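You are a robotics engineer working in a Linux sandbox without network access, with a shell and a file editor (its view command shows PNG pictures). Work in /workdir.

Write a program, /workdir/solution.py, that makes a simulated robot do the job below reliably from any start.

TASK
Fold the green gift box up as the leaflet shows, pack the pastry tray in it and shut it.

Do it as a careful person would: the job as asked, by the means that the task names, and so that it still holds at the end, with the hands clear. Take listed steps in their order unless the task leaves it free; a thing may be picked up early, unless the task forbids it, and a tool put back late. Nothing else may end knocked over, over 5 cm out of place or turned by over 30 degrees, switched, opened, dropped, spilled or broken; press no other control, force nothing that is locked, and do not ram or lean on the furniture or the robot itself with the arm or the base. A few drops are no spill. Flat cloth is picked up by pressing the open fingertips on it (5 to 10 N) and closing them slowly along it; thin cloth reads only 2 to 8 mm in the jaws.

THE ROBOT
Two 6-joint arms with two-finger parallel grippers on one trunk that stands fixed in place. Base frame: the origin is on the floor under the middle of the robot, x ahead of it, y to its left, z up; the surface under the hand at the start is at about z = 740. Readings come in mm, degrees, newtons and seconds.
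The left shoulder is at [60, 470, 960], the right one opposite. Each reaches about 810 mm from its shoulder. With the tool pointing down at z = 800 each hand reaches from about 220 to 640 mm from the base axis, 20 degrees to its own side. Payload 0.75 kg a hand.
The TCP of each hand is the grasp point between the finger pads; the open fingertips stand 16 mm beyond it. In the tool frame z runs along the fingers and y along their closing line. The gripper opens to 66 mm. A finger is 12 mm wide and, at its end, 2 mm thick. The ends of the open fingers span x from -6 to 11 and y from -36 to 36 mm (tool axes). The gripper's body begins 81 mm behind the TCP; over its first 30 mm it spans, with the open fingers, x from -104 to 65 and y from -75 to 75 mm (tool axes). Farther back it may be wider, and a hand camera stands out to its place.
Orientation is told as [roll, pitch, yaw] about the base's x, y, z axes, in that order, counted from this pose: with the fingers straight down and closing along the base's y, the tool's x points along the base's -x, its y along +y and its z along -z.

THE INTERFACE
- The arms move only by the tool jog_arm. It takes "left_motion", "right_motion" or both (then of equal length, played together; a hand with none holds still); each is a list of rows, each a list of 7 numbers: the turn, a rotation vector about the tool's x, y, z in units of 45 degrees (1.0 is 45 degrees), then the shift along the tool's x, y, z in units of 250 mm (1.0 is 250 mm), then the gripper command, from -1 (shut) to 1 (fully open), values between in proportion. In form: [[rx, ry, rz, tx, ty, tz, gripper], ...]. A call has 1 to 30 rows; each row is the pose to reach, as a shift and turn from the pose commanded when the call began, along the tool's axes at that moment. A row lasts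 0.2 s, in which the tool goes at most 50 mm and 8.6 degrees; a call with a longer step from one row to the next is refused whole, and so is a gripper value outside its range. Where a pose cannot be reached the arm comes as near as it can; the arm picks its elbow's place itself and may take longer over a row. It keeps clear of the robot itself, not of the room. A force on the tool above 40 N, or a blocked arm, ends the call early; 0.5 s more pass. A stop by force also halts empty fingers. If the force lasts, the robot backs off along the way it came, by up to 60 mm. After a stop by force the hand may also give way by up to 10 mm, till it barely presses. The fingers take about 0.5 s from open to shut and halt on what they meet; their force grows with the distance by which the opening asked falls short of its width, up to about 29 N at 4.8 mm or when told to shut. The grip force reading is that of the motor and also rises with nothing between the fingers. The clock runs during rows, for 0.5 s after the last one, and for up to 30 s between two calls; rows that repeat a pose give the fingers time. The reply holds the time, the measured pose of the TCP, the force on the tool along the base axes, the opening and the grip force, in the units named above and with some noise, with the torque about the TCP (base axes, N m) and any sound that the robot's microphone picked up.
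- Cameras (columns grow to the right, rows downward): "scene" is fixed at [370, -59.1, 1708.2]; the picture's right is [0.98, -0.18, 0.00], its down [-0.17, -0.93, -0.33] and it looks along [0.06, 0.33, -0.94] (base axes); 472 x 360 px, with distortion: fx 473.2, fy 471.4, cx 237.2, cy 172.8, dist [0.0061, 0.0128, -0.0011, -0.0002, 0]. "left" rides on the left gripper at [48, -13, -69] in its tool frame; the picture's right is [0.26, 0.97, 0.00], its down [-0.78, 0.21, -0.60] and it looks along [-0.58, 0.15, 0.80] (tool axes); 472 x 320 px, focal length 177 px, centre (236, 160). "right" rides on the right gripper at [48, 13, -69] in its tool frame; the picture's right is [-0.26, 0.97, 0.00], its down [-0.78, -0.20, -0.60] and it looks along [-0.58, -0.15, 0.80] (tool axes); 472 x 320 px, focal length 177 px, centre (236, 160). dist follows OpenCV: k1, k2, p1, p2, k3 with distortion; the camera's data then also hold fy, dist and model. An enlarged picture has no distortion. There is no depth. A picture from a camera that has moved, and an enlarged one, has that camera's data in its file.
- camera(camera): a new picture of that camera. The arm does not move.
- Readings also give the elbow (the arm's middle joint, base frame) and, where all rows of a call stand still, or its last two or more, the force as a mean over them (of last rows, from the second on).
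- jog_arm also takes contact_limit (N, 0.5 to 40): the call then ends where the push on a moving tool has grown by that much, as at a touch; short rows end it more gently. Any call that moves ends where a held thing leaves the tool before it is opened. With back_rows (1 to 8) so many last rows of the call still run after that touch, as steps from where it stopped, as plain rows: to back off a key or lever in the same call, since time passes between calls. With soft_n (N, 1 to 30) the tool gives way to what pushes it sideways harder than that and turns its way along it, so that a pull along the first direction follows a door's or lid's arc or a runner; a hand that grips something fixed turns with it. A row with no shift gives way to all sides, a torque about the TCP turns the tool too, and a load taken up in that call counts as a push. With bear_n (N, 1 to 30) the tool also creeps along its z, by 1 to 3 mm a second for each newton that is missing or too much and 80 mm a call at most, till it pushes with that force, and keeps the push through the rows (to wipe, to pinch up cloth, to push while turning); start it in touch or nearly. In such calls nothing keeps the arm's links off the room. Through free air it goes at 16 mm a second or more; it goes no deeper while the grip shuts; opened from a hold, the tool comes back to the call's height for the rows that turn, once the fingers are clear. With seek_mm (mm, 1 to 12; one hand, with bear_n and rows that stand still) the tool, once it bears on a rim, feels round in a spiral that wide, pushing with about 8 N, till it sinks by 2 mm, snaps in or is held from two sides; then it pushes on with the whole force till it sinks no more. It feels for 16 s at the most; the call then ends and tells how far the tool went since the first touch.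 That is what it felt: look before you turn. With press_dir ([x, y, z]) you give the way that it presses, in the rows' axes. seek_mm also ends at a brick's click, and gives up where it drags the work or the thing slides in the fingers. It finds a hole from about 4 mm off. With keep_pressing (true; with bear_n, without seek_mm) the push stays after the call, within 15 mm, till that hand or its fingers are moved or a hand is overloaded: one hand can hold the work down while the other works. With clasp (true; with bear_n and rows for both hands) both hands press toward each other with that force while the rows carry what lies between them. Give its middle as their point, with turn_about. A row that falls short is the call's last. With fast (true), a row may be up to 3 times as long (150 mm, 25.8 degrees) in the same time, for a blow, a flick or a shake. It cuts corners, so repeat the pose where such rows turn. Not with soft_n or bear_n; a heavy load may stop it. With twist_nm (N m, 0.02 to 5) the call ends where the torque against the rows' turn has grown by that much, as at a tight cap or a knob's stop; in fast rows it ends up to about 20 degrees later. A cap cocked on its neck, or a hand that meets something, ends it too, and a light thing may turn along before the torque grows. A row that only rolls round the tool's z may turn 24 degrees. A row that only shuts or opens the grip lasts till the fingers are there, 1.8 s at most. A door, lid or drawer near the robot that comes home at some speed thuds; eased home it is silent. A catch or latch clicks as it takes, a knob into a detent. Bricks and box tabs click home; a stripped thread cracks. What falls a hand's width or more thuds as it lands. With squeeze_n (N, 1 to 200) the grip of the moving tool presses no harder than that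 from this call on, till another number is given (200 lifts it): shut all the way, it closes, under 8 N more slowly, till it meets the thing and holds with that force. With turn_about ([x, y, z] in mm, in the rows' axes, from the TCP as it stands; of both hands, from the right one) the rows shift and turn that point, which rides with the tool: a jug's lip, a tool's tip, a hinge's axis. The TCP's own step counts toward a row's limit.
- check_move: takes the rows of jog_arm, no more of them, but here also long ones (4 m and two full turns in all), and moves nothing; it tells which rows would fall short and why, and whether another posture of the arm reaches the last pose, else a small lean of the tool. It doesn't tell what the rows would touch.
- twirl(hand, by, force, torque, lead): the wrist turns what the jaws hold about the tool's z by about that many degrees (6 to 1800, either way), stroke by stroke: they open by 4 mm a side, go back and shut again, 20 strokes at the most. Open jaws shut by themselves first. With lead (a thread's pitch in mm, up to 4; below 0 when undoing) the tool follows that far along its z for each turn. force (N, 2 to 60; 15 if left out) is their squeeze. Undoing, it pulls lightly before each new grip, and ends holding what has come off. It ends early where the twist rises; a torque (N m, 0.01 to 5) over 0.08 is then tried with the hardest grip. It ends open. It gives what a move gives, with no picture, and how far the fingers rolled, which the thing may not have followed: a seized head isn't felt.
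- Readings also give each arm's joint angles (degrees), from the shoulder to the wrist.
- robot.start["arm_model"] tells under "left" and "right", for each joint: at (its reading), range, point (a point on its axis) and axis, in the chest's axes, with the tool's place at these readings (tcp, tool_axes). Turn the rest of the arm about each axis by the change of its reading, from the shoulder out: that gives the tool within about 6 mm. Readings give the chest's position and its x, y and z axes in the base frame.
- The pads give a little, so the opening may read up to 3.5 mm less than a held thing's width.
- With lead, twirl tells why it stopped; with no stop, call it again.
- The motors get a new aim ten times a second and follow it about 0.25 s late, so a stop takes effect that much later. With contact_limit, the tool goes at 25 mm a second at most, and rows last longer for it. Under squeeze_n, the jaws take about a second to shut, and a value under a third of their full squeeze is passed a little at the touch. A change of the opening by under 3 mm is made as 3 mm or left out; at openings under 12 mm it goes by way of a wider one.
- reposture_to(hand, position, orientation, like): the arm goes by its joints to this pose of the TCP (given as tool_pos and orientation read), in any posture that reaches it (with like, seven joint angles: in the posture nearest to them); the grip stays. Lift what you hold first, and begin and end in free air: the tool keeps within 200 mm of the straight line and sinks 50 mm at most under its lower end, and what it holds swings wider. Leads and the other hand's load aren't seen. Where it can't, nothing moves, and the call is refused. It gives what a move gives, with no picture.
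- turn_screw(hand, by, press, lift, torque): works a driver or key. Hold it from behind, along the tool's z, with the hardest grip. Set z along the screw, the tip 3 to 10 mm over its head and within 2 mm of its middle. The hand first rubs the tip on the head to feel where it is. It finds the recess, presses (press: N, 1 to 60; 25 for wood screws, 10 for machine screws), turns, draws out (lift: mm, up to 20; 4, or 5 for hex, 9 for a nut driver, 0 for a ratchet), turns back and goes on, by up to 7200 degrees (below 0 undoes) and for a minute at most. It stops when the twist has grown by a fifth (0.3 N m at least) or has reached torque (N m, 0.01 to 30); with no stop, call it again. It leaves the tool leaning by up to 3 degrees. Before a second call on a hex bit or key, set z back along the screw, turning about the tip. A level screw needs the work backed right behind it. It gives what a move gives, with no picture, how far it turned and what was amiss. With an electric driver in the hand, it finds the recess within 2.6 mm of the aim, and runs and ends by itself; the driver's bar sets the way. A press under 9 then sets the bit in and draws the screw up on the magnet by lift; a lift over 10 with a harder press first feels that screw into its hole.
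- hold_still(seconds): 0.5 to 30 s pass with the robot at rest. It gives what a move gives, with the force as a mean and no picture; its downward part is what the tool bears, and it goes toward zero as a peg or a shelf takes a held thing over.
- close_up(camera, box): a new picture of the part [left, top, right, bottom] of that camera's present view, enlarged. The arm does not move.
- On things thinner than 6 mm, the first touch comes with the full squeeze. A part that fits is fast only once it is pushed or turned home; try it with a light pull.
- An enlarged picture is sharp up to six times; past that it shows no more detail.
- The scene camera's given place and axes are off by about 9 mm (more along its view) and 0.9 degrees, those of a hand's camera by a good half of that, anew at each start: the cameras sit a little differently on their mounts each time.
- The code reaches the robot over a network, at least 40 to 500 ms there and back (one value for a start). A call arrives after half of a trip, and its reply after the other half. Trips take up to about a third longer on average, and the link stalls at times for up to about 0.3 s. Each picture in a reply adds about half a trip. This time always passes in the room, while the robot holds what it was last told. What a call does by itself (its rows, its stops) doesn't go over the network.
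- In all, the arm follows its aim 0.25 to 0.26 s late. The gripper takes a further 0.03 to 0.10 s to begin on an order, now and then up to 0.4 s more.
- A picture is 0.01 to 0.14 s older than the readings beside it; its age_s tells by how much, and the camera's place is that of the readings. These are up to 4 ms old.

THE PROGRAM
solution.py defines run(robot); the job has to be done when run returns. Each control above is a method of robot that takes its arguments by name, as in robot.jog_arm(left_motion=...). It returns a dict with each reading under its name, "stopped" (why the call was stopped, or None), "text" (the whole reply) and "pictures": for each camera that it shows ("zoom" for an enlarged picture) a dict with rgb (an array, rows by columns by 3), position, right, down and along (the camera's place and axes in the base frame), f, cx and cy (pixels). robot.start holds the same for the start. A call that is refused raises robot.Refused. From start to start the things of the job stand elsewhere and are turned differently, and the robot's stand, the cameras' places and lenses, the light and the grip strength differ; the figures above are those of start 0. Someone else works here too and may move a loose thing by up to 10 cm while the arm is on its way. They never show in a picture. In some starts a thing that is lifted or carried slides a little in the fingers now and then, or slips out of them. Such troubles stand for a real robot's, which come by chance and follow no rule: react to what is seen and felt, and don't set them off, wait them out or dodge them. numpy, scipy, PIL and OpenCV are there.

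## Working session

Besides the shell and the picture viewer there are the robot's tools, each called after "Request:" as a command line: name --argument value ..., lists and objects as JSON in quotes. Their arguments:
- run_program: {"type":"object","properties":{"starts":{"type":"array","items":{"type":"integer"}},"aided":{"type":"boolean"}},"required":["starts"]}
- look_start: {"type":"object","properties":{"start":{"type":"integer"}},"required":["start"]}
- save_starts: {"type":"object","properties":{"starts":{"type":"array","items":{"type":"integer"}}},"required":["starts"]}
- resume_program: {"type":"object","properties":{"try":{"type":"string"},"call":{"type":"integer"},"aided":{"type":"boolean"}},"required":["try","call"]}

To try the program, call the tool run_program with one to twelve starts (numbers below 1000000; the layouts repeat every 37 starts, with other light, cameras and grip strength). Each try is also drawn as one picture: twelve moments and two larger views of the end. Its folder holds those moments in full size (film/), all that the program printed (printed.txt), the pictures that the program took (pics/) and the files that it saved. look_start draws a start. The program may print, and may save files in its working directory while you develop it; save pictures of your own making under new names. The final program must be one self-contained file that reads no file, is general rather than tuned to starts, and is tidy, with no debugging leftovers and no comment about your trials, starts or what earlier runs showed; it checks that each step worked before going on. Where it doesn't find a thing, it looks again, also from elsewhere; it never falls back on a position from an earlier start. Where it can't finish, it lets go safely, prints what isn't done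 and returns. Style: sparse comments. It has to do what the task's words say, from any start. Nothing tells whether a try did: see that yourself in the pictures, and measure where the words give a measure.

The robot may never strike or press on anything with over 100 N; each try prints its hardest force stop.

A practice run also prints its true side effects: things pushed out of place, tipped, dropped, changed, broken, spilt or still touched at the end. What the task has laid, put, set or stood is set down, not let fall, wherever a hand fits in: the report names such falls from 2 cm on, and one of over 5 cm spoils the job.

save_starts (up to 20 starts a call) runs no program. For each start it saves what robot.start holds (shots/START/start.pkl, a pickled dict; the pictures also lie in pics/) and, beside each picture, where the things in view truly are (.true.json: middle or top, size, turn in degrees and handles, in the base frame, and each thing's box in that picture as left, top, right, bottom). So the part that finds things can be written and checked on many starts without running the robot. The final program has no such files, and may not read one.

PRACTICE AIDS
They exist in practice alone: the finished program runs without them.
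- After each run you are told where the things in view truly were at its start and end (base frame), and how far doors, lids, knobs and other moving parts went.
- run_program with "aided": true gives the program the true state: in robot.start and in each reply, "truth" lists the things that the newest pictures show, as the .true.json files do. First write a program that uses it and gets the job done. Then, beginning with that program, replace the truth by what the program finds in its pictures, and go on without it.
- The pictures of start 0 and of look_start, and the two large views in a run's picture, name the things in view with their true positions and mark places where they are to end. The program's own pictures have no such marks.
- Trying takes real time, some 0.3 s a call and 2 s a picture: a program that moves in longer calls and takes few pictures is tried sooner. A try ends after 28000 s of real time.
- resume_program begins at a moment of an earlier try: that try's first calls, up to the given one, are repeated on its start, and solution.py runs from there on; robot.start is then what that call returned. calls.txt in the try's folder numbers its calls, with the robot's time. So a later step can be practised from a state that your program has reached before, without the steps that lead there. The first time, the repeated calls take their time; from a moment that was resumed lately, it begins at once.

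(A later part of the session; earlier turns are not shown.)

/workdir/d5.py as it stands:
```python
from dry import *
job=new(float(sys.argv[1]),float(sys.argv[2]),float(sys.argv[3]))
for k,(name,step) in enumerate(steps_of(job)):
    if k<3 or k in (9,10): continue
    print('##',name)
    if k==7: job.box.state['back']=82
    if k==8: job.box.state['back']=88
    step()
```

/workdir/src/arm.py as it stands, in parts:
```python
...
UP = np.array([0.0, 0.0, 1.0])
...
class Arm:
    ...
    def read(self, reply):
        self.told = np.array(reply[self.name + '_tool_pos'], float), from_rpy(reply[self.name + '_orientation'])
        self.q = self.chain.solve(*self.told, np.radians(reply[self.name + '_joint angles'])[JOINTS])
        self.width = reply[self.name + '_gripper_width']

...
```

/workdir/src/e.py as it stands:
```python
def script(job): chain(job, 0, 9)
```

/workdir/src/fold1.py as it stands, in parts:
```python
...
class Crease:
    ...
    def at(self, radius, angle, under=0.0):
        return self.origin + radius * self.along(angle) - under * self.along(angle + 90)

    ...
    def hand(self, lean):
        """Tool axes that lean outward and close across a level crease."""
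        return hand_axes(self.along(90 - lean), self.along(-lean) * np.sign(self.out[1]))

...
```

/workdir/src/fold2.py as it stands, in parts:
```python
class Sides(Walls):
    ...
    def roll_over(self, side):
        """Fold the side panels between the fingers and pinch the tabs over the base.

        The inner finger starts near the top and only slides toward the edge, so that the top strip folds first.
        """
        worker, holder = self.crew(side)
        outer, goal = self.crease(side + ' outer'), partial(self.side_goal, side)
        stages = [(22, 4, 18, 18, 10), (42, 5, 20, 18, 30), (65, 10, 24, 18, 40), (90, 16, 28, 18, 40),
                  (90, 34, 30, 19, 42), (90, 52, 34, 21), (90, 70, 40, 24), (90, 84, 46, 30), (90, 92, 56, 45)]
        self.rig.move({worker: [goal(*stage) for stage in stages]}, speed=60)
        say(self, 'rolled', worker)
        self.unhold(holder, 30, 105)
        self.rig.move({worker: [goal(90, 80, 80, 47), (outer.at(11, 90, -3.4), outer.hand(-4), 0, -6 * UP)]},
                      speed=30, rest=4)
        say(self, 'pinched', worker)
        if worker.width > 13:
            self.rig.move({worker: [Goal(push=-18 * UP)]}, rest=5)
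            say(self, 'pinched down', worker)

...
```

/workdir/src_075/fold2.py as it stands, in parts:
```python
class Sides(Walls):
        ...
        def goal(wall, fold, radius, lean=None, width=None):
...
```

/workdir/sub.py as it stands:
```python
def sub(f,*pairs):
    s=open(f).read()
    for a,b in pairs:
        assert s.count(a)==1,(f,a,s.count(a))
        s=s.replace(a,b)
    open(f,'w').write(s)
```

Request:
resume_program --try "076_start10008" --call 234 --aided true

```text
start 10008: the program ran to its end; ended at 434 s after 36 calls; force stops 0; side effects: none; picture: runs/082_start10008/film.png
truly, at the start (base frame, mm): green gift box middle [312.0, 271.0, 741.0], turned -93.0 degrees; pastry tray middle [484.0, -54.0, 754.0], turned 67.0 degrees; green gift box inside top [316.0, 270.0, 743.0], turned -93.0 degrees; green gift box left inner wall middle [321.0, 447.0, 741.0], turned to -0.0 degrees (shut 90.0, open 0.0); green gift box left wall top middle [320.0, 417.0, 741.0], turned to -0.0 degrees (shut 90.0, open 0.0); green gift box left outer wall middle [318.0, 386.0, 741.0], turned to -0.0 degrees (shut 90.0, open 0.0); green gift box left back ear middle [395.0, 374.0, 741.0], turned to 0.0 degrees (shut 90.0, open 0.0); green gift box left front ear middle [240.0, 382.0, 741.0], turned to -0.0 degrees (shut 90.0, open 0.0); green gift box left lid wing middle [474.0, 359.0, 741.0], turned to 0.0 degrees (shut 90.0, open 0.0); green gift box back wall middle [391.0, 266.0, 741.0], turned to -0.0 degrees (shut 90.0, open 0.0); green gift box front wall middle [233.0, 275.0, 741.0], turned to 0.0 degrees (shut 90.0, open 0.0); green gift box lid middle [468.0, 262.0, 741.0], turned to -0.0 degrees (shut 90.0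, open 0.0); green gift box tuck flap middle [542.0, 258.0, 741.0], turned to -0.0 degrees (shut 90.0, open 0.0); green gift box right back ear middle [384.0, 159.0, 741.0], turned to 0.0 degrees (shut 90.0, open 0.0); green gift box right outer wall middle [306.0, 155.0, 741.0], turned to -0.0 degrees (shut 90.0, open 0.0); green gift box right front ear middle [229.0, 167.0, 741.0], turned to -0.0 degrees (shut 90.0, open 0.0)
truly, at the end (base frame, mm): green gift box middle [383.0, -3.0, 742.0], turned 90.0 degrees; pastry tray middle [486.0, -333.0, 754.0], turned 90.0 degrees; green gift box inside top [379.0, -3.0, 743.0], turned 90.0 degrees; green gift box left lid wing middle [293.0, -99.0, 831.0], turned to 0.1 degrees (shut 90.0, open 0.0); green gift box right lid wing middle [294.0, 94.0, 831.0], turned to 0.2 degrees (shut 90.0, open 0.0); green gift box left wall top middle [382.0, -88.0, 796.0], turned to 94.4 degrees (shut 90.0, open 0.0); green gift box right wall top middle [383.0, 82.0, 796.0], turned to 94.9 degrees (shut 90.0, open 0.0); green gift box left outer wall middle [382.0, -92.0, 769.0], turned to 89.5 degrees (shut 90.0, open 0.0); green gift box left back ear middle [353.0, -88.0, 768.0], turned to 89.4 degrees (shut 90.0, open 0.0); green gift box left inner wall middle [382.0, -84.0, 769.0], turned to 84.9 degrees (shut 90.0, open 0.0); green gift box right outer wall middle [383.0, 86.0, 769.0], turned to 89.5 degrees (shut 90.0, open 0.0); green gift box right inner wall middle [383.0, 78.0, 769.0], turned to 84.3 degrees (shut 90.0, open 0.0); leaflet middle [717.0, 259.0, 873.0], turned -89.0 degrees; green gift box tuck flap middle [239.0, -2.0, 880.0], turned to -0.3 degrees (shut 90.0, open 0.0)
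truly, parts that move: green gift box left inner wall turns from 90 (shut) to 0 (open) degrees: -0 at the start, -0 to 84.9 on the way, 84.9 at the end; green gift box left wall top turns from 90 (shut) to 0 (open) degrees: -0 at the start, -0 to 94.8 on the way, 94.4 at the end; green gift box left outer wall turns from 90 (shut) to 0 (open) degrees: -0 at the start, -0 to 89.5 on the way, 89.5 at the end; green gift box left back ear turns from 90 (shut) to 0 (open) degrees: 0 at the start, 0 to 89.4 on the way, 89.4 at the end; green gift box left front ear turns from 90 (shut) to 0 (open) degrees: -0 at the start, -0 to 89.4 on the way, 89.4 at the end; green gift box left lid wing turns from 90 (shut) to 0 (open) degrees: 0 at the start, 0 to 0.1 on the way, 0.1 at the end; green gift box back wall turns from 90 (shut) to 0 (open) degrees: -0 at the start, -0 to 89.2 on the way, 89.2 at the end; green gift box front wall turns from 90 (shut) to 0 (open) degrees: 0 at the start, 0 to 89.3 on the way, 89.3 at the end
```

```bash
cd /workdir && ./sx; python3 d5.py 360 0 90 > d5_after.txt; diff d5_before.txt d5_after.txt | head -40; cat d5_after.txt | head -60
```

```text
/workdir/runs/082_start10008
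## 8 lock the right wall  t=376
378.0 look 0.92 0.92 | box 381,10,741 y180 t0 Lt=95 Ri=14 Li=84 Lo=90 F=89 B=88
381.8 holding r[-11.   27.9   3.3] e[ 1.  -0.1  0.1] F[ 2  3 14] w0 | box 381,10,741 y180 t0 Lt=95 Ri=14 Li=84 Lo=90 F=89 B=88
383.8 look 0.96 0.96 | box 381,10,741 y180 t0 Lt=95 Ri=14 Li=84 Lo=90 F=89 B=88
389.7 scooped l[ -2.3 -73.2  95.3] e[-2.3 -1.   1.2] F[ 6 -6  3] w0 | box 381,9,741 y180 t0 Lt=95 Rt=10 Ri=26 Ro=85 Li=84 Lo=90 F=88 B=88
391.4 sunk l[   0.1 -177.9   52.8] e[ 0.1 -0.2  1.2] F[-2  1  3] w0 | box 381,9,741 y180 t0 Lt=95 Rt=5 Ri=17 Ro=40 Li=84 Lo=90 F=88 B=89
395.2 rolled l[ -0.3 -72.   17.9] e[-0.3  1.   2.9] F[ 5 -5  4] w33 | box 381,9,741 y180 t0 Lt=95 Rt=99 Ri=47 Ro=90 Li=84 Lo=90 F=88 B=89
400.1 pinched l[  0.1 -73.6  18.4] e[ 0.1 11.2  6.1] F[ 5 -4  8] w23 | box 381,6,741 y180 t0 Lt=95 Rt=98 Ri=63 Ro=89 Li=85 Lo=90 F=88 B=89
402.5 pinched down l[ -0.1 -73.5  18.5] e[-0.1 11.3  6.2] F[ 3 -2 20] w23 | box 381,6,741 y180 t0 Lt=95 Rt=94 Ri=66 Ro=90 Li=85 Lo=90 F=88 B=89
406.5 borne l[ -1.8 -71.8  14. ] e[-1.8  1.7 -4.5] F[ 0  0 18] w26 | box 382,4,741 y179 t0 Lt=94 Rt=92 Ri=69 Ro=90 Li=85 Lo=90 F=89 B=89
413.2 look 0.93 0.93 | box 383,-3,741 y180 t0 Lt=94 Rt=79 Ri=100 Ro=90 Li=85 Lo=90 F=89
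   !!  ['heard: click']
421.2 pressed l[  0.  -83.7  57.8] e[0.  0.8 0.8] F[ 4 -4  8] w0 | box 383,-3,741 y180 t0 Lt=94 Rt=95 Ri=84 Ro=90 Li=85 Lo=90 F=89 B=89
425.3 look 0.97 0.97 | box 383,-3,742 y180 t0 Lt=94 Rt=95 Ri=84 Ro=90 Li=85 Lo=90
## 9 check the side walls  t=425
425.3 located | box 383,-3,742 y180 t0 Lt=94 Rt=95 Ri=84 Ro=90 Li=85 Lo=90
433.8 look 0.98 0.98 | box 383,-3,742 y180 t0 Lt=94 Rt=95 Ri=84 Ro=90 Li=85 Lo=90
DONE
28,31c28,33
< 175.7 rolled | r q4 31 reach 464 lim 31(j1) low 7 | hands 20 rail/rail
< 179.8 pinched | l q4 40 reach 495 lim 24(j1) low 63 | r q4 40 reach 511 lim 24(j1) low 78 | hands 20 rail/rail
< 183.3 borne | r q4 62 reach 520 lim 22(j1) low 84 | hands 65 rail/wrist
< 195.9 pressed | r q4 58 reach 520 lim 22(j1) low 84 | hands 54 rail/rail
---
> 174.5 scooped | r q4 35 reach 443 lim 32(j1) low 7 | hands 55 rail/f-
> 175.9 sunk | r q4 43 reach 387 lim 40(j1) low 54 | hands 55 rail/f-
> 179.6 rolled | r q4 32 reach 473 lim 30(j1) low 34 | hands 13 rail/rail
> 184.1 pinched | l q4 40 reach 495 lim 24(j1) low 63 | r q4 43 reach 511 lim 24(j1) low 82 | hands 13 rail/rail
> 187.6 borne | r q4 62 reach 520 lim 22(j1) low 84 | hands 73 rail/wrist
> 200.2 pressed | r q4 58 reach 520 lim 22(j1) low 84 | hands 66 rail/rail
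33,39c35,43
< 205.6 holding | l q4 44 reach 467 lim 38(j1) low 116 | r q4 40 reach 513 lim 24(j1) low 63 | hands 54 rail/rail
< 208.9 bearing | l q4 39 reach 426 lim 35(j1) low 75 | hands 104 rail/rail
< 211.6 pried | l q4 39 reach 443 lim 35(j1) low 75 | hands 89 rail/rail
< 220.8 rolled | l q4 31 reach 464 lim 31(j1) low 7 | hands 20 rail/rail
< 224.9 pinched | l q4 40 reach 511 lim 24(j1) low 78 | r q4 40 reach 495 lim 24(j1) low 63 | hands 20 rail/rail
< 228.4 borne | l q4 62 reach 520 lim 22(j1) low 84 | hands 65 wrist/rail
< 241.0 pressed | l q4 58 reach 520 lim 22(j1) low 84 | hands 54 rail/rail
---
> 209.7 holding | l q4 44 reach 460 lim 42(j1) low 116 | r q4 40 reach 514 lim 24(j1) low 63 | hands 66 rail/rail
> 213.0 bearing | l q4 39 reach 426 lim 35(j1) low 75 | hands 104 rail/rail
> 215.7 pried | l q4 39 reach 443 lim 35(j1) low 75 | hands 89 rail/rail
> 223.7 scooped | l q4 35 reach 443 lim 32(j1) low 7 | hands 55 f+/rail
> 225.1 sunk | l q4 43 reach 387 lim 40(j1) low 54 | hands 55 f+/rail
> 228.8 rolled | l q4 32 reach 473 lim 30(j1) low 34 | hands 13 rail/rail
> 233.2 pinched | l q4 43 reach 511 lim 24(j1) low 82 | r q4 40 reach 495 lim 24(j1) low 63 | hands 13 rail/rail
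> 236.8 borne | l q4 62 reach 520 lim 22(j1) low 84 | hands 73 wrist/rail
> 249.4 pressed | l q4 58 reach 520 lim 22(j1) low 84 | hands 66 rail/rail
41c45
< 260.4 held 149 148 | l q4 28 reach 513 lim 30(j1) low 133 | r q4 21 reach 467 lim 38(j2) low 118 | hands 52 cam/rail
---
> 268.6 held 149 148 | l q4 28 reach 514 lim 30(j1) low 133 | r q4 21 reach 460 lim 38(j2) low 118 | hands 52 cam/rail
43c47
< 283.1 held 149 148 | l q4 21 reach 425 lim 38(j2) low 118 | r q4 28 reach 425 lim 46(j1) low 130 | hands 52 rail/cam
---
> 291.2 held 149 148 | l q4 21 reach 425 lim 38(j2) low 118 | r q4 28 reach 425 lim 46(j1) low 130 | hands 52 rail/cam
45,46c49,50
< 297.4 holding | l q4 33 reach 432 lim 39(j1) low 89 | r q4 28 reach 425 lim 51(j1) low 158 | hands 52 rail/cam
## raise the front wall
  5.9 holding | l q4 31 reach 473 lim 25(j1) low 45 | r q4 47 reach 479 lim 32(j1) low 101 | hands 42 rail/rail
  9.2 bearing | r q4 46 reach 486 lim 27(j1) low 75 | hands 25 rail/rail
 11.7 pried | r q4 46 reach 500 lim 27(j1) low 75 | hands 17 rail/f+
 19.9 held 153 153 | r q4 31 reach 500 lim 28(j1) low 28 | hands 17 rail/f+
## raise the back wall
 29.6 holding | l q4 31 reach 471 lim 25(j1) low 45 | r q4 20 reach 549 lim 11(j1) low 25 | hands 25 rail/rail
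 32.9 bearing | l q4 32 reach 366 lim 43(j1) low 75 | hands 18 rail/rail
 35.2 pried | l q4 32 reach 374 lim 43(j1) low 75 | hands 11 rail/rail
 44.7 holding | l q4 33 reach 374 lim 43(j1) low 51 | r q4 17 reach 549 lim 11(j1) low 25 | hands 11 rail/rail
 48.8 tuck pinched | l q4 48 reach 315 lim 37(j1) low 22 | hands 155 f+/rail
 57.7 pinched | l q4 41 reach 474 lim 44(j1) low 68 | hands 70 f-/rail
 66.5 held 160 160 | l q4 38 reach 486 lim 37(j1) low 68 | r q4 37 reach 489 lim 25(j1) low 61 | hands 22 f+/rail
## fold the right ears
 85.5 turned | l q4 41 reach 488 lim 37(j1) low 160 | r q4 38 reach 566 lim 14(j1) low 112 | hands 61 rail/rail
 95.9 holding | l q4 47 reach 462 lim 26(j1) low 48 | r q4 39 reach 579 lim 14(j1) low 63 | hands 160 side/rail
103.0 swept | l q4 21 reach 478 lim 22(j1) low 33 | hands 27 rail/rail
113.6 swept | l q4 21 reach 486 lim 23(j1) low 33 | hands 27 rail/rail
## fold the left ears
122.4 holding | l q4 31 reach 490 lim 23(j1) low 42 | r q4 39 reach 486 lim 26(j1) low 48 | hands 30 rail/rail
129.5 swept | r q4 21 reach 478 lim 22(j1) low 33 | hands 27 rail/rail
140.1 swept | r q4 21 reach 486 lim 23(j1) low 33 | hands 27 rail/rail
## lock the left wall
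148.9 holding | l q4 39 reach 499 lim 24(j1) low 63 | r q4 32 reach 486 lim 23(j1) low 42 | hands 30 rail/rail
156.0 squared | r q4 26 reach 422 lim 37(j1) low 61 | hands 70 rail/f-
163.8 bearing | r q4 26 reach 426 lim 35(j1) low 61 | hands 72 rail/f+
166.5 pried | r q4 39 reach 443 lim 35(j1) low 75 | hands 89 rail/rail
174.5 scooped | r q4 35 reach 443 lim 32(j1) low 7 | hands 55 rail/f-
175.9 sunk | r q4 43 reach 387 lim 40(j1) low 54 | hands 55 rail/f-
179.6 rolled | r q4 32 reach 473 lim 30(j1) low 34 | hands 13 rail/rail
184.1 pinched | l q4 40 reach 495 lim 24(j1) low 63 | r q4 43 reach 511 lim 24(j1) low 82 | hands 13 rail/rail
187.6 borne | r q4 62 reach 520 lim 22(j1) low 84 | hands 73 rail/wrist
200.2 pressed | r q4 58 reach 520 lim 22(j1) low 84 | hands 66 rail/rail
## lock the right wall
209.7 holding | l q4 44 reach 460 lim 42(j1) low 116 | r q4 40 reach 514 lim 24(j1) low 63 | hands 66 rail/rail
213.0 bearing | l q4 39 reach 426 lim 35(j1) low 75 | hands 104 rail/rail
215.7 pried | l q4 39 reach 443 lim 35(j1) low 75 | hands 89 rail/rail
223.7 scooped | l q4 35 reach 443 lim 32(j1) low 7 | hands 55 f+/rail
225.1 sunk | l q4 43 reach 387 lim 40(j1) low 54 | hands 55 f+/rail
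228.8 rolled | l q4 32 reach 473 lim 30(j1) low 34 | hands 13 rail/rail
233.2 pinched | l q4 43 reach 511 lim 24(j1) low 82 | r q4 40 reach 495 lim 24(j1) low 63 | hands 13 rail/rail
236.8 borne | l q4 62 reach 520 lim 22(j1) low 84 | hands 73 wrist/rail
249.4 pressed | l q4 58 reach 520 lim 22(j1) low 84 | hands 66 rail/rail
## fold the left wing
268.6 held 149 148 | l q4 28 reach 514 lim 30(j1) low 133 | r q4 21 reach 460 lim 38(j2) low 118 | hands 52 cam/rail
## fold the right wing
291.2 held 149 148 | l q4 21 reach 425 lim 38(j2) low 118 | r q4 28 reach 425 lim 46(j1) low 130 | hands 52 rail/cam
## fold the tuck
305.5 holding | l q4 33 reach 432 lim 39(j1) low 89 | r q4 28 reach 425 lim 51(j1) low 158 | hands 52 rail/cam
315.0 tuck bent | r q4 31 reach 528 lim 14(j1) low 76 | hands 66 rail/f-
## shut the lid
326.0 holding | l q4 33 reach 432 lim 39(j1) low 89 | r q4 34 reach 528 lim 14(j1) low 76 | hands 68 rail/cam
332.1 half shut | r q4 26 reach 513 lim 27(j1) low 106 | hands 80 rail/rail
333.2 tuck in | r q4 57 reach 549 lim 15(j1) low 73 | hands 76 f+/f-
340.1 pressed | r q4 41 reach 549 lim 15(j1) low 73 | hands 70 rail/cam
```

```bash
cd /workdir && python3 - <<'E'
import glob,re
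rows=[]
for d in sorted(glob.glob('runs/0[5-7]*')):
    try: L=open(d+'/log.txt').read().split('\n')
    except: continue
    for i,l in enumerate(L):
        m=re.match(r'\s*[\d.]+ rolled ([lr])\[(.*?)\] e\[(.*?)\].*? w(\d+) \|(.*)',l)
        if m and 'box' in m[5] and d[5:8]<'076':
            S='L' if m[1]=='r' else 'R'
            g=lambda s,k:(re.search(S+k+r'=(-?\d+)',s) or [0,'0'])[1]
            s='%s %s roll h%4.1f w%s %s/%s'%(d[5:8]+d[14:],S,float(m[2].split()[2]),m[4],g(m[5],'t'),g(m[5],'i'))
            for l2 in L[i+1:i+5]:
                m2=re.match(r'\s*[\d.]+ (pinched down|pinched|borne) ([lr])\[(.*?)\] e\[(.*?)\].*? w(\d+) \|(.*)',l2)
                if m2: s+=' | %s h%4.1f w%s %s/%s'%(m2[1][-4:],float(m2[3].split()[2]),m2[5],g(m2[6],'t'),g(m2[6],'i'))
            rows.append((int(g(m[5],'t')),s))
rows.sort()
print(len(rows))
for t,s in rows[:6]+rows[6:-14:6]+rows[-14:]: print(s)
E
```

```text
101
0693026 L roll h37.9 w40 1/118 | ched h30.6 w10 45/128 | orne h17.0 w10 60/119
0663026 L roll h14.8 w33 36/114 | ched h10.6 w8 60/119 | orne h 3.6 w10 61/119
0703026 L roll h12.0 w36 43/109 | ched h11.1 w8 62/118 | orne h 3.9 w10 62/118
0693026 L roll h13.4 w36 46/104 | ched h 9.7 w9 62/118 | orne h 4.0 w10 63/117
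0663026 L roll h14.0 w34 47/104 | ched h10.3 w8 62/118 | orne h 3.9 w10 62/118
0683026 L roll h12.3 w33 47/106 | ched h 9.8 w9 62/118 | orne h 3.9 w10 62/117
0663026 L roll h11.5 w35 48/104 | ched h10.4 w9 61/118 | orne h 7.8 w9 63/117
0509 R roll h12.7 w35 70/79 | ched h10.1 w9 76/104 | orne h 2.1 w10 81/100
056382 R roll h14.0 w35 80/71 | ched h11.5 w9 76/105 | orne h 4.0 w10 80/100
055113 R roll h14.5 w34 87/63 | ched h15.1 w9 71/109 | orne h 4.8 w10 81/100
05319 L roll h14.8 w35 91/56 | ched h13.1 w9 75/106 | orne h 4.4 w10 81/100
05265 L roll h14.2 w35 94/53 | ched h14.6 w8 74/107 | orne h 4.5 w10 83/98
056459 L roll h14.4 w34 95/54 | ched h14.4 w9 71/109 | orne h 4.6 w10 82/99
05014 L roll h15.5 w34 98/48 | ched h16.2 w8 71/109 | orne h 4.8 w10 82/99
055266 L roll h15.0 w34 98/50 | ched h14.4 w8 69/111 | orne h 4.0 w10 81/99
05014 R roll h16.0 w35 99/46 | ched h16.8 w9 71/109 | orne h 6.4 w10 81/99
05124 R roll h16.7 w34 99/46 | ched h14.9 w8 70/110 | orne h 3.8 w10 80/100
05319 R roll h14.9 w35 99/46 | ched h15.6 w8 70/110 | orne h 4.7 w10 81/99
055266 R roll h15.9 w34 99/48 | ched h16.5 w8 71/110 | orne h 6.0 w10 81/99
056536 R roll h12.4 w37 99/50 | ched h13.9 w9 73/107 | orne h 3.9 w10 82/99
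0622075 R roll h13.4 w35 99/48 | ched h14.9 w9 70/110 | orne h 4.5 w10 81/100
0622097 R roll h14.3 w36 99/49 | ched h15.0 w9 71/110 | orne h 6.7 w10 80/100
062420 R roll h15.6 w34 99/48 | ched h12.4 w8 72/108 | orne h 3.7 w10 81/99
0662001 R roll h15.0 w34 99/48 | ched h16.3 w23 93/68 | down h16.3 w22 88/75 | orne h10.6 w26 87/76
0662077 R roll h14.2 w35 99/48 | ched h15.6 w8 71/109 | orne h 3.2 w10 82/99
0662086 R roll h15.3 w36 99/47 | ched h15.5 w8 71/109 | orne h 4.2 w10 82/99
0663018 R roll h14.2 w36 99/47 | ched h15.5 w8 69/111 | orne h 3.1 w10 82/98
0663022 R roll h15.0 w34 99/49 | ched h13.7 w9 70/110 | orne h 4.6 w10 81/99
0663023 R roll h14.2 w36 99/47 | ched h14.6 w8 73/108 | orne h 4.0 w10 81/100
0663024 R roll h17.4 w34 99/47 | ched h17.3 w9 69/111 | orne h16.4 w9 80/100
0663026 R roll h14.9 w35 99/48 | ched h16.4 w8 70/110 | orne h 6.1 w10 82/98
0663028 L roll h14.3 w33 99/50 | ched h16.8 w23 98/62 | down h17.0 w23 95/65 | orne h11.0 w27 91/70
0663028 R roll h14.4 w34 99/49 | ched h17.1 w23 95/66 | down h17.1 w22 88/74 | orne h11.7 w25 87/76
0663030 R roll h17.1 w34 99/47 | ched h16.1 w9 71/109 | orne h 5.4 w10 82/98
```

```bash
cd /workdir && python3 - <<'E'
from sub import sub
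sub('src/fold2.py', ("""(90, 70, 40, 24), (90, 84, 46, 30), (90, 92, 56, 45)]""", """(90, 70, 40, 24), (90, 84, 46, 32), (90, 94, 50, 50)]"""),
 ("""[goal(90, 80, 80, 47), (outer.at(11, 90, -3.4), outer.hand(-4), 0, -6 * UP)]""", """[goal(90, 85, 72, 49), (outer.at(9, 90, -3.4), outer.hand(-4), 0, -5 * UP)]"""))
E
./mk.sh state e2
```

```text
(no output)
```

Request:
resume_program --try "076_start10008" --call 234 --aided true

```text
start 10008: the program ran to its end; ended at 431 s after 35 calls; force stops 0; side effects: none; picture: runs/083_start10008/film.png
truly, at the start (base frame, mm): green gift box middle [312.0, 271.0, 741.0], turned -93.0 degrees; pastry tray middle [484.0, -54.0, 754.0], turned 67.0 degrees; green gift box inside top [316.0, 270.0, 743.0], turned -93.0 degrees; green gift box left inner wall middle [321.0, 447.0, 741.0], turned to -0.0 degrees (shut 90.0, open 0.0); green gift box left wall top middle [320.0, 417.0, 741.0], turned to -0.0 degrees (shut 90.0, open 0.0); green gift box left outer wall middle [318.0, 386.0, 741.0], turned to -0.0 degrees (shut 90.0, open 0.0); green gift box left back ear middle [395.0, 374.0, 741.0], turned to 0.0 degrees (shut 90.0, open 0.0); green gift box left front ear middle [240.0, 382.0, 741.0], turned to -0.0 degrees (shut 90.0, open 0.0); green gift box left lid wing middle [474.0, 359.0, 741.0], turned to 0.0 degrees (shut 90.0, open 0.0); green gift box back wall middle [391.0, 266.0, 741.0], turned to -0.0 degrees (shut 90.0, open 0.0); green gift box front wall middle [233.0, 275.0, 741.0], turned to 0.0 degrees (shut 90.0, open 0.0); green gift box lid middle [468.0, 262.0, 741.0], turned to -0.0 degrees (shut 90.0, open 0.0); green gift box tuck flap middle [542.0, 258.0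, 741.0], turned to -0.0 degrees (shut 90.0, open 0.0); green gift box right back ear middle [384.0, 159.0, 741.0], turned to 0.0 degrees (shut 90.0, open 0.0); green gift box right outer wall middle [306.0, 155.0, 741.0], turned to -0.0 degrees (shut 90.0, open 0.0); green gift box right front ear middle [229.0, 167.0, 741.0], turned to -0.0 degrees (shut 90.0, open 0.0)
truly, at the end (base frame, mm): green gift box middle [381.0, 2.0, 741.0], turned 90.0 degrees; pastry tray middle [486.0, -333.0, 754.0], turned 90.0 degrees; green gift box inside top [377.0, 2.0, 743.0], turned 90.0 degrees; green gift box left lid wing middle [292.0, -95.0, 830.0], turned to 0.1 degrees (shut 90.0, open 0.0); green gift box right lid wing middle [291.0, 98.0, 830.0], turned to 0.2 degrees (shut 90.0, open 0.0); green gift box left wall top middle [382.0, -83.0, 796.0], turned to 94.4 degrees (shut 90.0, open 0.0); green gift box right wall top middle [381.0, 87.0, 796.0], turned to 94.5 degrees (shut 90.0, open 0.0); green gift box left outer wall middle [382.0, -87.0, 769.0], turned to 89.5 degrees (shut 90.0, open 0.0); green gift box left back ear middle [352.0, -83.0, 768.0], turned to 89.4 degrees (shut 90.0, open 0.0); green gift box right outer wall middle [381.0, 90.0, 769.0], turned to 89.5 degrees (shut 90.0, open 0.0); green gift box left inner wall middle [382.0, -79.0, 769.0], turned to 84.8 degrees (shut 90.0, open 0.0); green gift box right inner wall middle [381.0, 83.0, 769.0], turned to 84.7 degrees (shut 90.0, open 0.0); leaflet middle [717.0, 259.0, 873.0], turned -89.0 degrees
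truly, parts that move: green gift box left inner wall turns from 90 (shut) to 0 (open) degrees: -0 at the start, -0 to 84.8 on the way, 84.8 at the end; green gift box left wall top turns from 90 (shut) to 0 (open) degrees: -0 at the start, -0 to 94.8 on the way, 94.4 at the end; green gift box left outer wall turns from 90 (shut) to 0 (open) degrees: -0 at the start, -0 to 89.5 on the way, 89.5 at the end; green gift box left back ear turns from 90 (shut) to 0 (open) degrees: 0 at the start, 0 to 89.4 on the way, 89.4 at the end; green gift box left front ear turns from 90 (shut) to 0 (open) degrees: -0 at the start, -0 to 89.4 on the way, 89.4 at the end; green gift box left lid wing turns from 90 (shut) to 0 (open) degrees: 0 at the start, 0 to 0.1 on the way, 0.1 at the end; green gift box back wall turns from 90 (shut) to 0 (open) degrees: -0 at the start, -0 to 89.2 on the way, 89.2 at the end; green gift box front wall turns from 90 (shut) to 0 (open) degrees: 0 at the start, 0 to 89.4 on the way, 89.4 at the end
```

```bash
cd /workdir && ./sx
```

```text
/workdir/runs/083_start10008
## 8 lock the right wall  t=376
378.0 look 0.92 0.92 | box 381,10,741 y180 t0 Lt=95 Ri=14 Li=84 Lo=90 F=89 B=88
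381.8 holding r[-12.   28.4   3.4] e[-0.   0.4  0.1] F[ 2  3 15] w0 | box 381,10,741 y180 t0 Lt=95 Ri=14 Li=84 Lo=90 F=89 B=88
383.8 look 0.95 0.95 | box 381,10,741 y180 t0 Lt=95 Ri=14 Li=84 Lo=90 F=89 B=88
389.6 scooped l[ -2.  -73.8  95.9] e[-2.  -1.6  1.8] F[ 6 -5  3] w0 | box 381,10,741 y180 t0 Lt=95 Rt=10 Ri=26 Ro=85 Li=84 Lo=90 F=88 B=88
391.2 sunk l[  -0.4 -178.1   52.9] e[-0.4 -0.3  1.3] F[-1  1  2] w0 | box 381,10,741 y180 t0 Lt=95 Rt=4 Ri=17 Ro=40 Li=84 Lo=90 F=88 B=89
395.3 rolled l[ -0.  -69.8  14.6] e[-0.   0.4  3.3] F[ 5 -6  6] w38 | box 381,10,741 y180 t0 Lt=95 Rt=99 Ri=45 Ro=90 Li=84 Lo=90 F=88 B=89
400.1 pinched l[  0.6 -80.1  14.3] e[0.6 4.7 4. ] F[ 5 -5  7] w8 | box 381,6,741 y180 t0 Lt=94 Rt=70 Ri=110 Ro=90 Li=85 Lo=90 F=88 B=89
   !!  ['heard: click']
403.6 borne l[  1.5 -80.8   3.9] e[  0.8  -0.7 -10.5] F[ 3 -4 12] w10 | box 381,6,741 y180 t0 Lt=94 Rt=82 Ri=98 Ro=90 Li=85 Lo=90 F=89 B=89
410.0 look 0.92 0.92 | box 381,2,741 y180 t0 Lt=94 Rt=82 Ri=97 Ro=90 Li=85 Lo=90 F=89
418.0 pressed l[ -0.3 -84.7  57.9] e[-0.3 -0.2  0.9] F[ 5 -5  8] w0 | box 381,2,742 y180 t0 Lt=94 Rt=94 Ri=85 Ro=90 Li=85 Lo=90 F=89
422.1 look 0.96 0.96 | box 381,2,741 y180 t0 Lt=94 Rt=94 Ri=85 Ro=90 Li=85 Lo=90
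## 9 check the side walls  t=422
422.1 located | box 381,2,741 y180 t0 Lt=94 Rt=94 Ri=85 Ro=90 Li=85 Lo=90
430.6 look 0.98 0.98 | box 381,2,741 y180 t0 Lt=94 Rt=94 Ri=85 Ro=90 Li=85 Lo=90
DONE
```

```bash
cd /workdir && python3 d5.py 360 0 90 | grep -E 'rolled|pinched|scooped'; echo 'def script(job): chain(job)' > src/e.py; ./mk.sh e
cp -r src src_083
```

```text
 48.8 tuck pinched | l q4 48 reach 315 lim 37(j1) low 22 | hands 155 f+/rail
 57.7 pinched | l q4 41 reach 474 lim 44(j1) low 68 | hands 70 f-/rail
174.5 scooped | r q4 35 reach 443 lim 32(j1) low 7 | hands 55 rail/f-
179.8 rolled | r q4 32 reach 470 lim 30(j1) low 33 | hands 13 rail/rail
184.3 pinched | l q4 40 reach 495 lim 24(j1) low 63 | r q4 41 reach 511 lim 24(j1) low 77 | hands 13 rail/rail
224.0 scooped | l q4 35 reach 443 lim 32(j1) low 7 | hands 55 f+/rail
229.3 rolled | l q4 32 reach 470 lim 30(j1) low 33 | hands 13 rail/rail
233.8 pinched | l q4 41 reach 511 lim 24(j1) low 77 | r q4 40 reach 495 lim 24(j1) low 63 | hands 13 rail/rail
```

Request:
run_program --starts '[11000,11001,11002,11003,11004,11005,11006,11007,11008,11009,10008,10011]' --aided true

```text
start 11000: the program ran to its end; ended at 728 s after 406 calls; force stops 0; side effects: none; picture: runs/084_start11000/film.png
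truly, at the start (base frame, mm): green gift box middle [305.0, 100.0, 741.0], turned -90.0 degrees; pastry tray middle [467.0, -104.0, 754.0], turned -23.0 degrees; green gift box inside top [309.0, 100.0, 743.0], turned -90.0 degrees; green gift box right inner wall middle [305.0, -77.0, 741.0], turned to -0.0 degrees (shut 90.0, open 0.0); green gift box right wall top middle [305.0, -47.0, 741.0], turned to -0.0 degrees (shut 90.0, open 0.0); green gift box right outer wall middle [305.0, -16.0, 741.0], turned to -0.0 degrees (shut 90.0, open 0.0); green gift box right back ear middle [382.0, -7.0, 741.0], turned to 0.0 degrees (shut 90.0, open 0.0); green gift box right front ear middle [227.0, -7.0, 741.0], turned to -0.0 degrees (shut 90.0, open 0.0); green gift box right lid wing middle [462.0, 3.0, 741.0], turned to 0.0 degrees (shut 90.0, open 0.0); green gift box left back ear middle [382.0, 207.0, 741.0], turned to 0.0 degrees (shut 90.0, open 0.0); green gift box left outer wall middle [305.0, 216.0, 741.0], turned to -0.0 degrees (shut 90.0, open 0.0); green gift box left wall top middle [305.0, 247.0, 741.0], turned to -0.0 degrees (shut 90.0, open 0.0); green gift box back wall middle [384.0, 100.0, 741.0], turned to -0.0 degrees (shut 90.0, open 0.0); green gift box left inner wall middle [305.0, 277.0, 741.0], turned to -0.0 degrees (shut 90.0, open 0.0); green gift box left lid wing middle [462.0, 197.0, 741.0], turned to 0.0 degrees (shut 90.0, open 0.0); green gift box front wall middle [226.0, 100.0, 741.0], turned to 0.0 degrees (shut 90.0, open 0.0)
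truly, at the end (base frame, mm): green gift box middle [400.0, 5.0, 741.0], turned 89.0 degrees; green gift box left wall top middle [398.0, -80.0, 797.0], turned to 87.6 degrees (shut 90.0, open 0.0); green gift box left outer wall middle [398.0, -84.0, 769.0], turned to 89.5 degrees (shut 90.0, open 0.0); green gift box left inner wall middle [398.0, -76.0, 770.0], turned to 91.6 degrees (shut 90.0, open 0.0); green gift box left front ear middle [428.0, -81.0, 768.0], turned to 89.4 degrees (shut 90.0, open 0.0)
truly, parts that move: green gift box right inner wall turns from 90 (shut) to 0 (open) degrees: -0 at the start, -0.2 to 109.1 on the way, 84.7 at the end; green gift box right wall top turns from 90 (shut) to 0 (open) degrees: -0 at the start, -0.2 to 98.7 on the way, 94.5 at the end; green gift box right outer wall turns from 90 (shut) to 0 (open) degrees: -0 at the start, -0.1 to 90.4 on the way, 89.5 at the end; green gift box right back ear turns from 90 (shut) to 0 (open) degrees: 0 at the start, -70.3 to 150.5 on the way, 89.4 at the end; green gift box right front ear turns from 90 (shut) to 0 (open) degrees: -0 at the start, -50.3 to 153.9 on the way, 89.4 at the end; green gift box right lid wing turns from 90 (shut) to 0 (open) degrees: 0 at the start, 0 to 158.4 on the way, 93.2 at the end; green gift box left back ear turns from 90 (shut) to 0 (open) degrees: 0 at the start, -70.3 to 90 on the way, 89.4 at the end; green gift box left outer wall turns from 90 (shut) to 0 (open) degrees: -0 at the start, -0.1 to 90.4 on the way, 89.5 at the end
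Could not pack the tray yet: the right hand cannot reach [380.  -6. 828.]
Could not pack the tray yet: the right hand cannot reach [380.  -7. 828.]

start 11001: the program ran to its end; ended at 623 s after 362 calls; force stops 0; side effects: none; picture: runs/084_start11001/film.png
truly, at the start (base frame, mm): green gift box middle [379.0, 117.0, 741.0], turned -70.0 degrees; pastry tray middle [512.0, -239.0, 754.0], turned 4.0 degrees; green gift box inside top [383.0, 119.0, 743.0], turned -70.0 degrees; green gift box right front ear middle [342.0, -10.0, 741.0], turned to -0.0 degrees (shut 90.0, open 0.0); green gift box right inner wall middle [439.0, -49.0, 741.0], turned to -0.0 degrees (shut 90.0, open 0.0); green gift box right wall top middle [429.0, -21.0, 741.0], turned to -0.0 degrees (shut 90.0, open 0.0); green gift box right outer wall middle [418.0, 8.0, 741.0], turned to -0.0 degrees (shut 90.0, open 0.0); green gift box front wall middle [305.0, 91.0, 741.0], turned to 0.0 degrees (shut 90.0, open 0.0); green gift box left front ear middle [270.0, 192.0, 741.0], turned to -0.0 degrees (shut 90.0, open 0.0); green gift box left outer wall middle [340.0, 226.0, 741.0], turned to -0.0 degrees (shut 90.0, open 0.0); green gift box right back ear middle [488.0, 42.0, 741.0], turned to 0.0 degrees (shut 90.0, open 0.0); green gift box left wall top middle [330.0, 255.0, 741.0], turned to -0.0 degrees (shut 90.0, open 0.0); green gift box back wall middle [454.0, 144.0, 741.0], turned to -0.0 degrees (shut 90.0, open 0.0); green gift box left back ear middle [416.0, 244.0, 741.0], turned to 0.0 degrees (shut 90.0, open 0.0); green gift box left inner wall middle [319.0, 284.0, 741.0], turned to -0.0 degrees (shut 90.0, open 0.0); green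 gift box lid middle [526.0, 170.0, 741.0], turned to -0.0 degrees (shut 90.0, open 0.0)
truly, at the end (base frame, mm): green gift box middle [384.0, -4.0, 741.0], turned 90.0 degrees; green gift box left wall top middle [384.0, -89.0, 796.0], turned to 94.3 degrees (shut 90.0, open 0.0); green gift box right wall top middle [384.0, 82.0, 796.0], turned to 94.7 degrees (shut 90.0, open 0.0); green gift box left outer wall middle [384.0, -92.0, 769.0], turned to 89.5 degrees (shut 90.0, open 0.0); green gift box left inner wall middle [384.0, -85.0, 769.0], turned to 85.0 degrees (shut 90.0, open 0.0); green gift box left lid wing middle [383.0, -80.0, 774.0], turned to 90.3 degrees (shut 90.0, open 0.0); green gift box right outer wall middle [384.0, 85.0, 769.0], turned to 89.5 degrees (shut 90.0, open 0.0); green gift box right inner wall middle [384.0, 78.0, 769.0], turned to 84.6 degrees (shut 90.0, open 0.0); green gift box right front ear middle [413.0, 82.0, 768.0], turned to 89.4 degrees (shut 90.0, open 0.0); green gift box right lid wing middle [383.0, 72.0, 774.0], turned to 95.2 degrees (shut 90.0, open 0.0)
truly, parts that move: green gift box right front ear turns from 90 (shut) to 0 (open) degrees: -0 at the start, -56.5 to 153 on the way, 89.4 at the end; green gift box right inner wall turns from 90 (shut) to 0 (open) degrees: -0 at the start, -0 to 110.5 on the way, 84.6 at the end; green gift box right wall top turns from 90 (shut) to 0 (open) degrees: -0 at the start, -0.2 to 98.9 on the way, 94.7 at the end; green gift box right outer wall turns from 90 (shut) to 0 (open) degrees: -0 at the start, -0.1 to 90.4 on the way, 89.5 at the end; green gift box front wall turns from 90 (shut) to 0 (open) degrees: 0 at the start, 0 to 154.3 on the way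, 89.2 at the end; green gift box left front ear turns from 90 (shut) to 0 (open) degrees: -0 at the start, -56.5 to 155.5 on the way, 89.4 at the end; green gift box left outer wall turns from 90 (shut) to 0 (open) degrees: -0 at the start, -0.1 to 90.4 on the way, 89.5 at the end; green gift box right back ear turns from 90 (shut) to 0 (open) degrees: 0 at the start, -71.2 to 90 on the way, 89.4 at the end

start 11002: the program ran to its end; ended at 605 s after 340 calls; force stops 0; side effects: none; picture: runs/084_start11002/film.png
truly, at the start (base frame, mm): green gift box middle [342.0, 78.0, 741.0], turned -35.0 degrees; pastry tray middle [420.0, -227.0, 754.0], turned -52.0 degrees; green gift box inside top [344.0, 81.0, 743.0], turned -35.0 degrees; green gift box right front ear middle [384.0, -47.0, 741.0], turned to -0.0 degrees (shut 90.0, open 0.0); green gift box front wall middle [296.0, 14.0, 741.0], turned to 0.0 degrees (shut 90.0, open 0.0); green gift box right outer wall middle [436.0, 11.0, 741.0], turned to -0.0 degrees (shut 90.0, open 0.0); green gift box right wall top middle [461.0, -7.0, 741.0], turned to -0.0 degrees (shut 90.0, open 0.0); green gift box right inner wall middle [486.0, -24.0, 741.0], turned to -0.0 degrees (shut 90.0, open 0.0); green gift box left outer wall middle [247.0, 145.0, 741.0], turned to -0.0 degrees (shut 90.0, open 0.0); green gift box left front ear middle [209.0, 77.0, 741.0], turned to -0.0 degrees (shut 90.0, open 0.0); green gift box left wall top middle [222.0, 163.0, 741.0], turned to -0.0 degrees (shut 90.0, open 0.0); green gift box left inner wall middle [198.0, 181.0, 741.0], turned to -0.0 degrees (shut 90.0, open 0.0); green gift box left back ear middle [299.0, 204.0, 741.0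], turned to 0.0 degrees (shut 90.0, open 0.0); green gift box right back ear middle [474.0, 79.0, 741.0], turned to 0.0 degrees (shut 90.0, open 0.0); green gift box back wall middle [388.0, 143.0, 741.0], turned to -0.0 degrees (shut 90.0, open 0.0); green gift box left lid wing middle [354.0, 262.0, 741.0], turned to 0.0 degrees (shut 90.0, open 0.0)
truly, at the end (base frame, mm): green gift box middle [391.0, -3.0, 741.0], turned 88.0 degrees; green gift box left wall top middle [389.0, -89.0, 796.0], turned to 94.2 degrees (shut 90.0, open 0.0); green gift box right wall top middle [394.0, 82.0, 796.0], turned to 94.1 degrees (shut 90.0, open 0.0); green gift box left outer wall middle [389.0, -92.0, 769.0], turned to 89.5 degrees (shut 90.0, open 0.0); green gift box left back ear middle [360.0, -88.0, 767.0], turned to 89.4 degrees (shut 90.0, open 0.0); green gift box left inner wall middle [389.0, -85.0, 769.0], turned to 85.0 degrees (shut 90.0, open 0.0); green gift box left lid wing middle [388.0, -80.0, 774.0], turned to 92.2 degrees (shut 90.0, open 0.0); green gift box right outer wall middle [394.0, 85.0, 769.0], turned to 89.5 degrees (shut 90.0, open 0.0); green gift box right inner wall middle [393.0, 78.0, 769.0], turned to 85.1 degrees (shut 90.0, open 0.0); green gift box right lid wing middle [393.0, 72.0, 775.0], turned to 94.0 degrees (shut 90.0, open 0.0)
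truly, parts that move: green gift box right front ear turns from 90 (shut) to 0 (open) degrees: -0 at the start, -52.6 to 152.5 on the way, 89.4 at the end; green gift box front wall turns from 90 (shut) to 0 (open) degrees: 0 at the start, 0 to 153.1 on the way, 89.2 at the end; green gift box right outer wall turns from 90 (shut) to 0 (open) degrees: -0 at the start, -0 to 90.5 on the way, 89.5 at the end; green gift box right wall top turns from 90 (shut) to 0 (open) degrees: -0 at the start, -0.1 to 99 on the way, 94.1 at the end; green gift box right inner wall turns from 90 (shut) to 0 (open) degrees: -0 at the start, -0 to 108.9 on the way, 85.1 at the end; green gift box left outer wall turns from 90 (shut) to 0 (open) degrees: -0 at the start, -0.1 to 90.4 on the way, 89.5 at the end; green gift box left front ear turns from 90 (shut) to 0 (open) degrees: -0 at the start, -52.6 to 155 on the way, 89.4 at the end; green gift box left wall top turns from 90 (shut) to 0 (open) degrees: -0 at the start, -0.1 to 94.9 on the way, 94.2 at the end

start 11003: the program ran to its end; ended at 804 s after 421 calls; force stops 0; side effects: none; picture: runs/084_start11003/film.png
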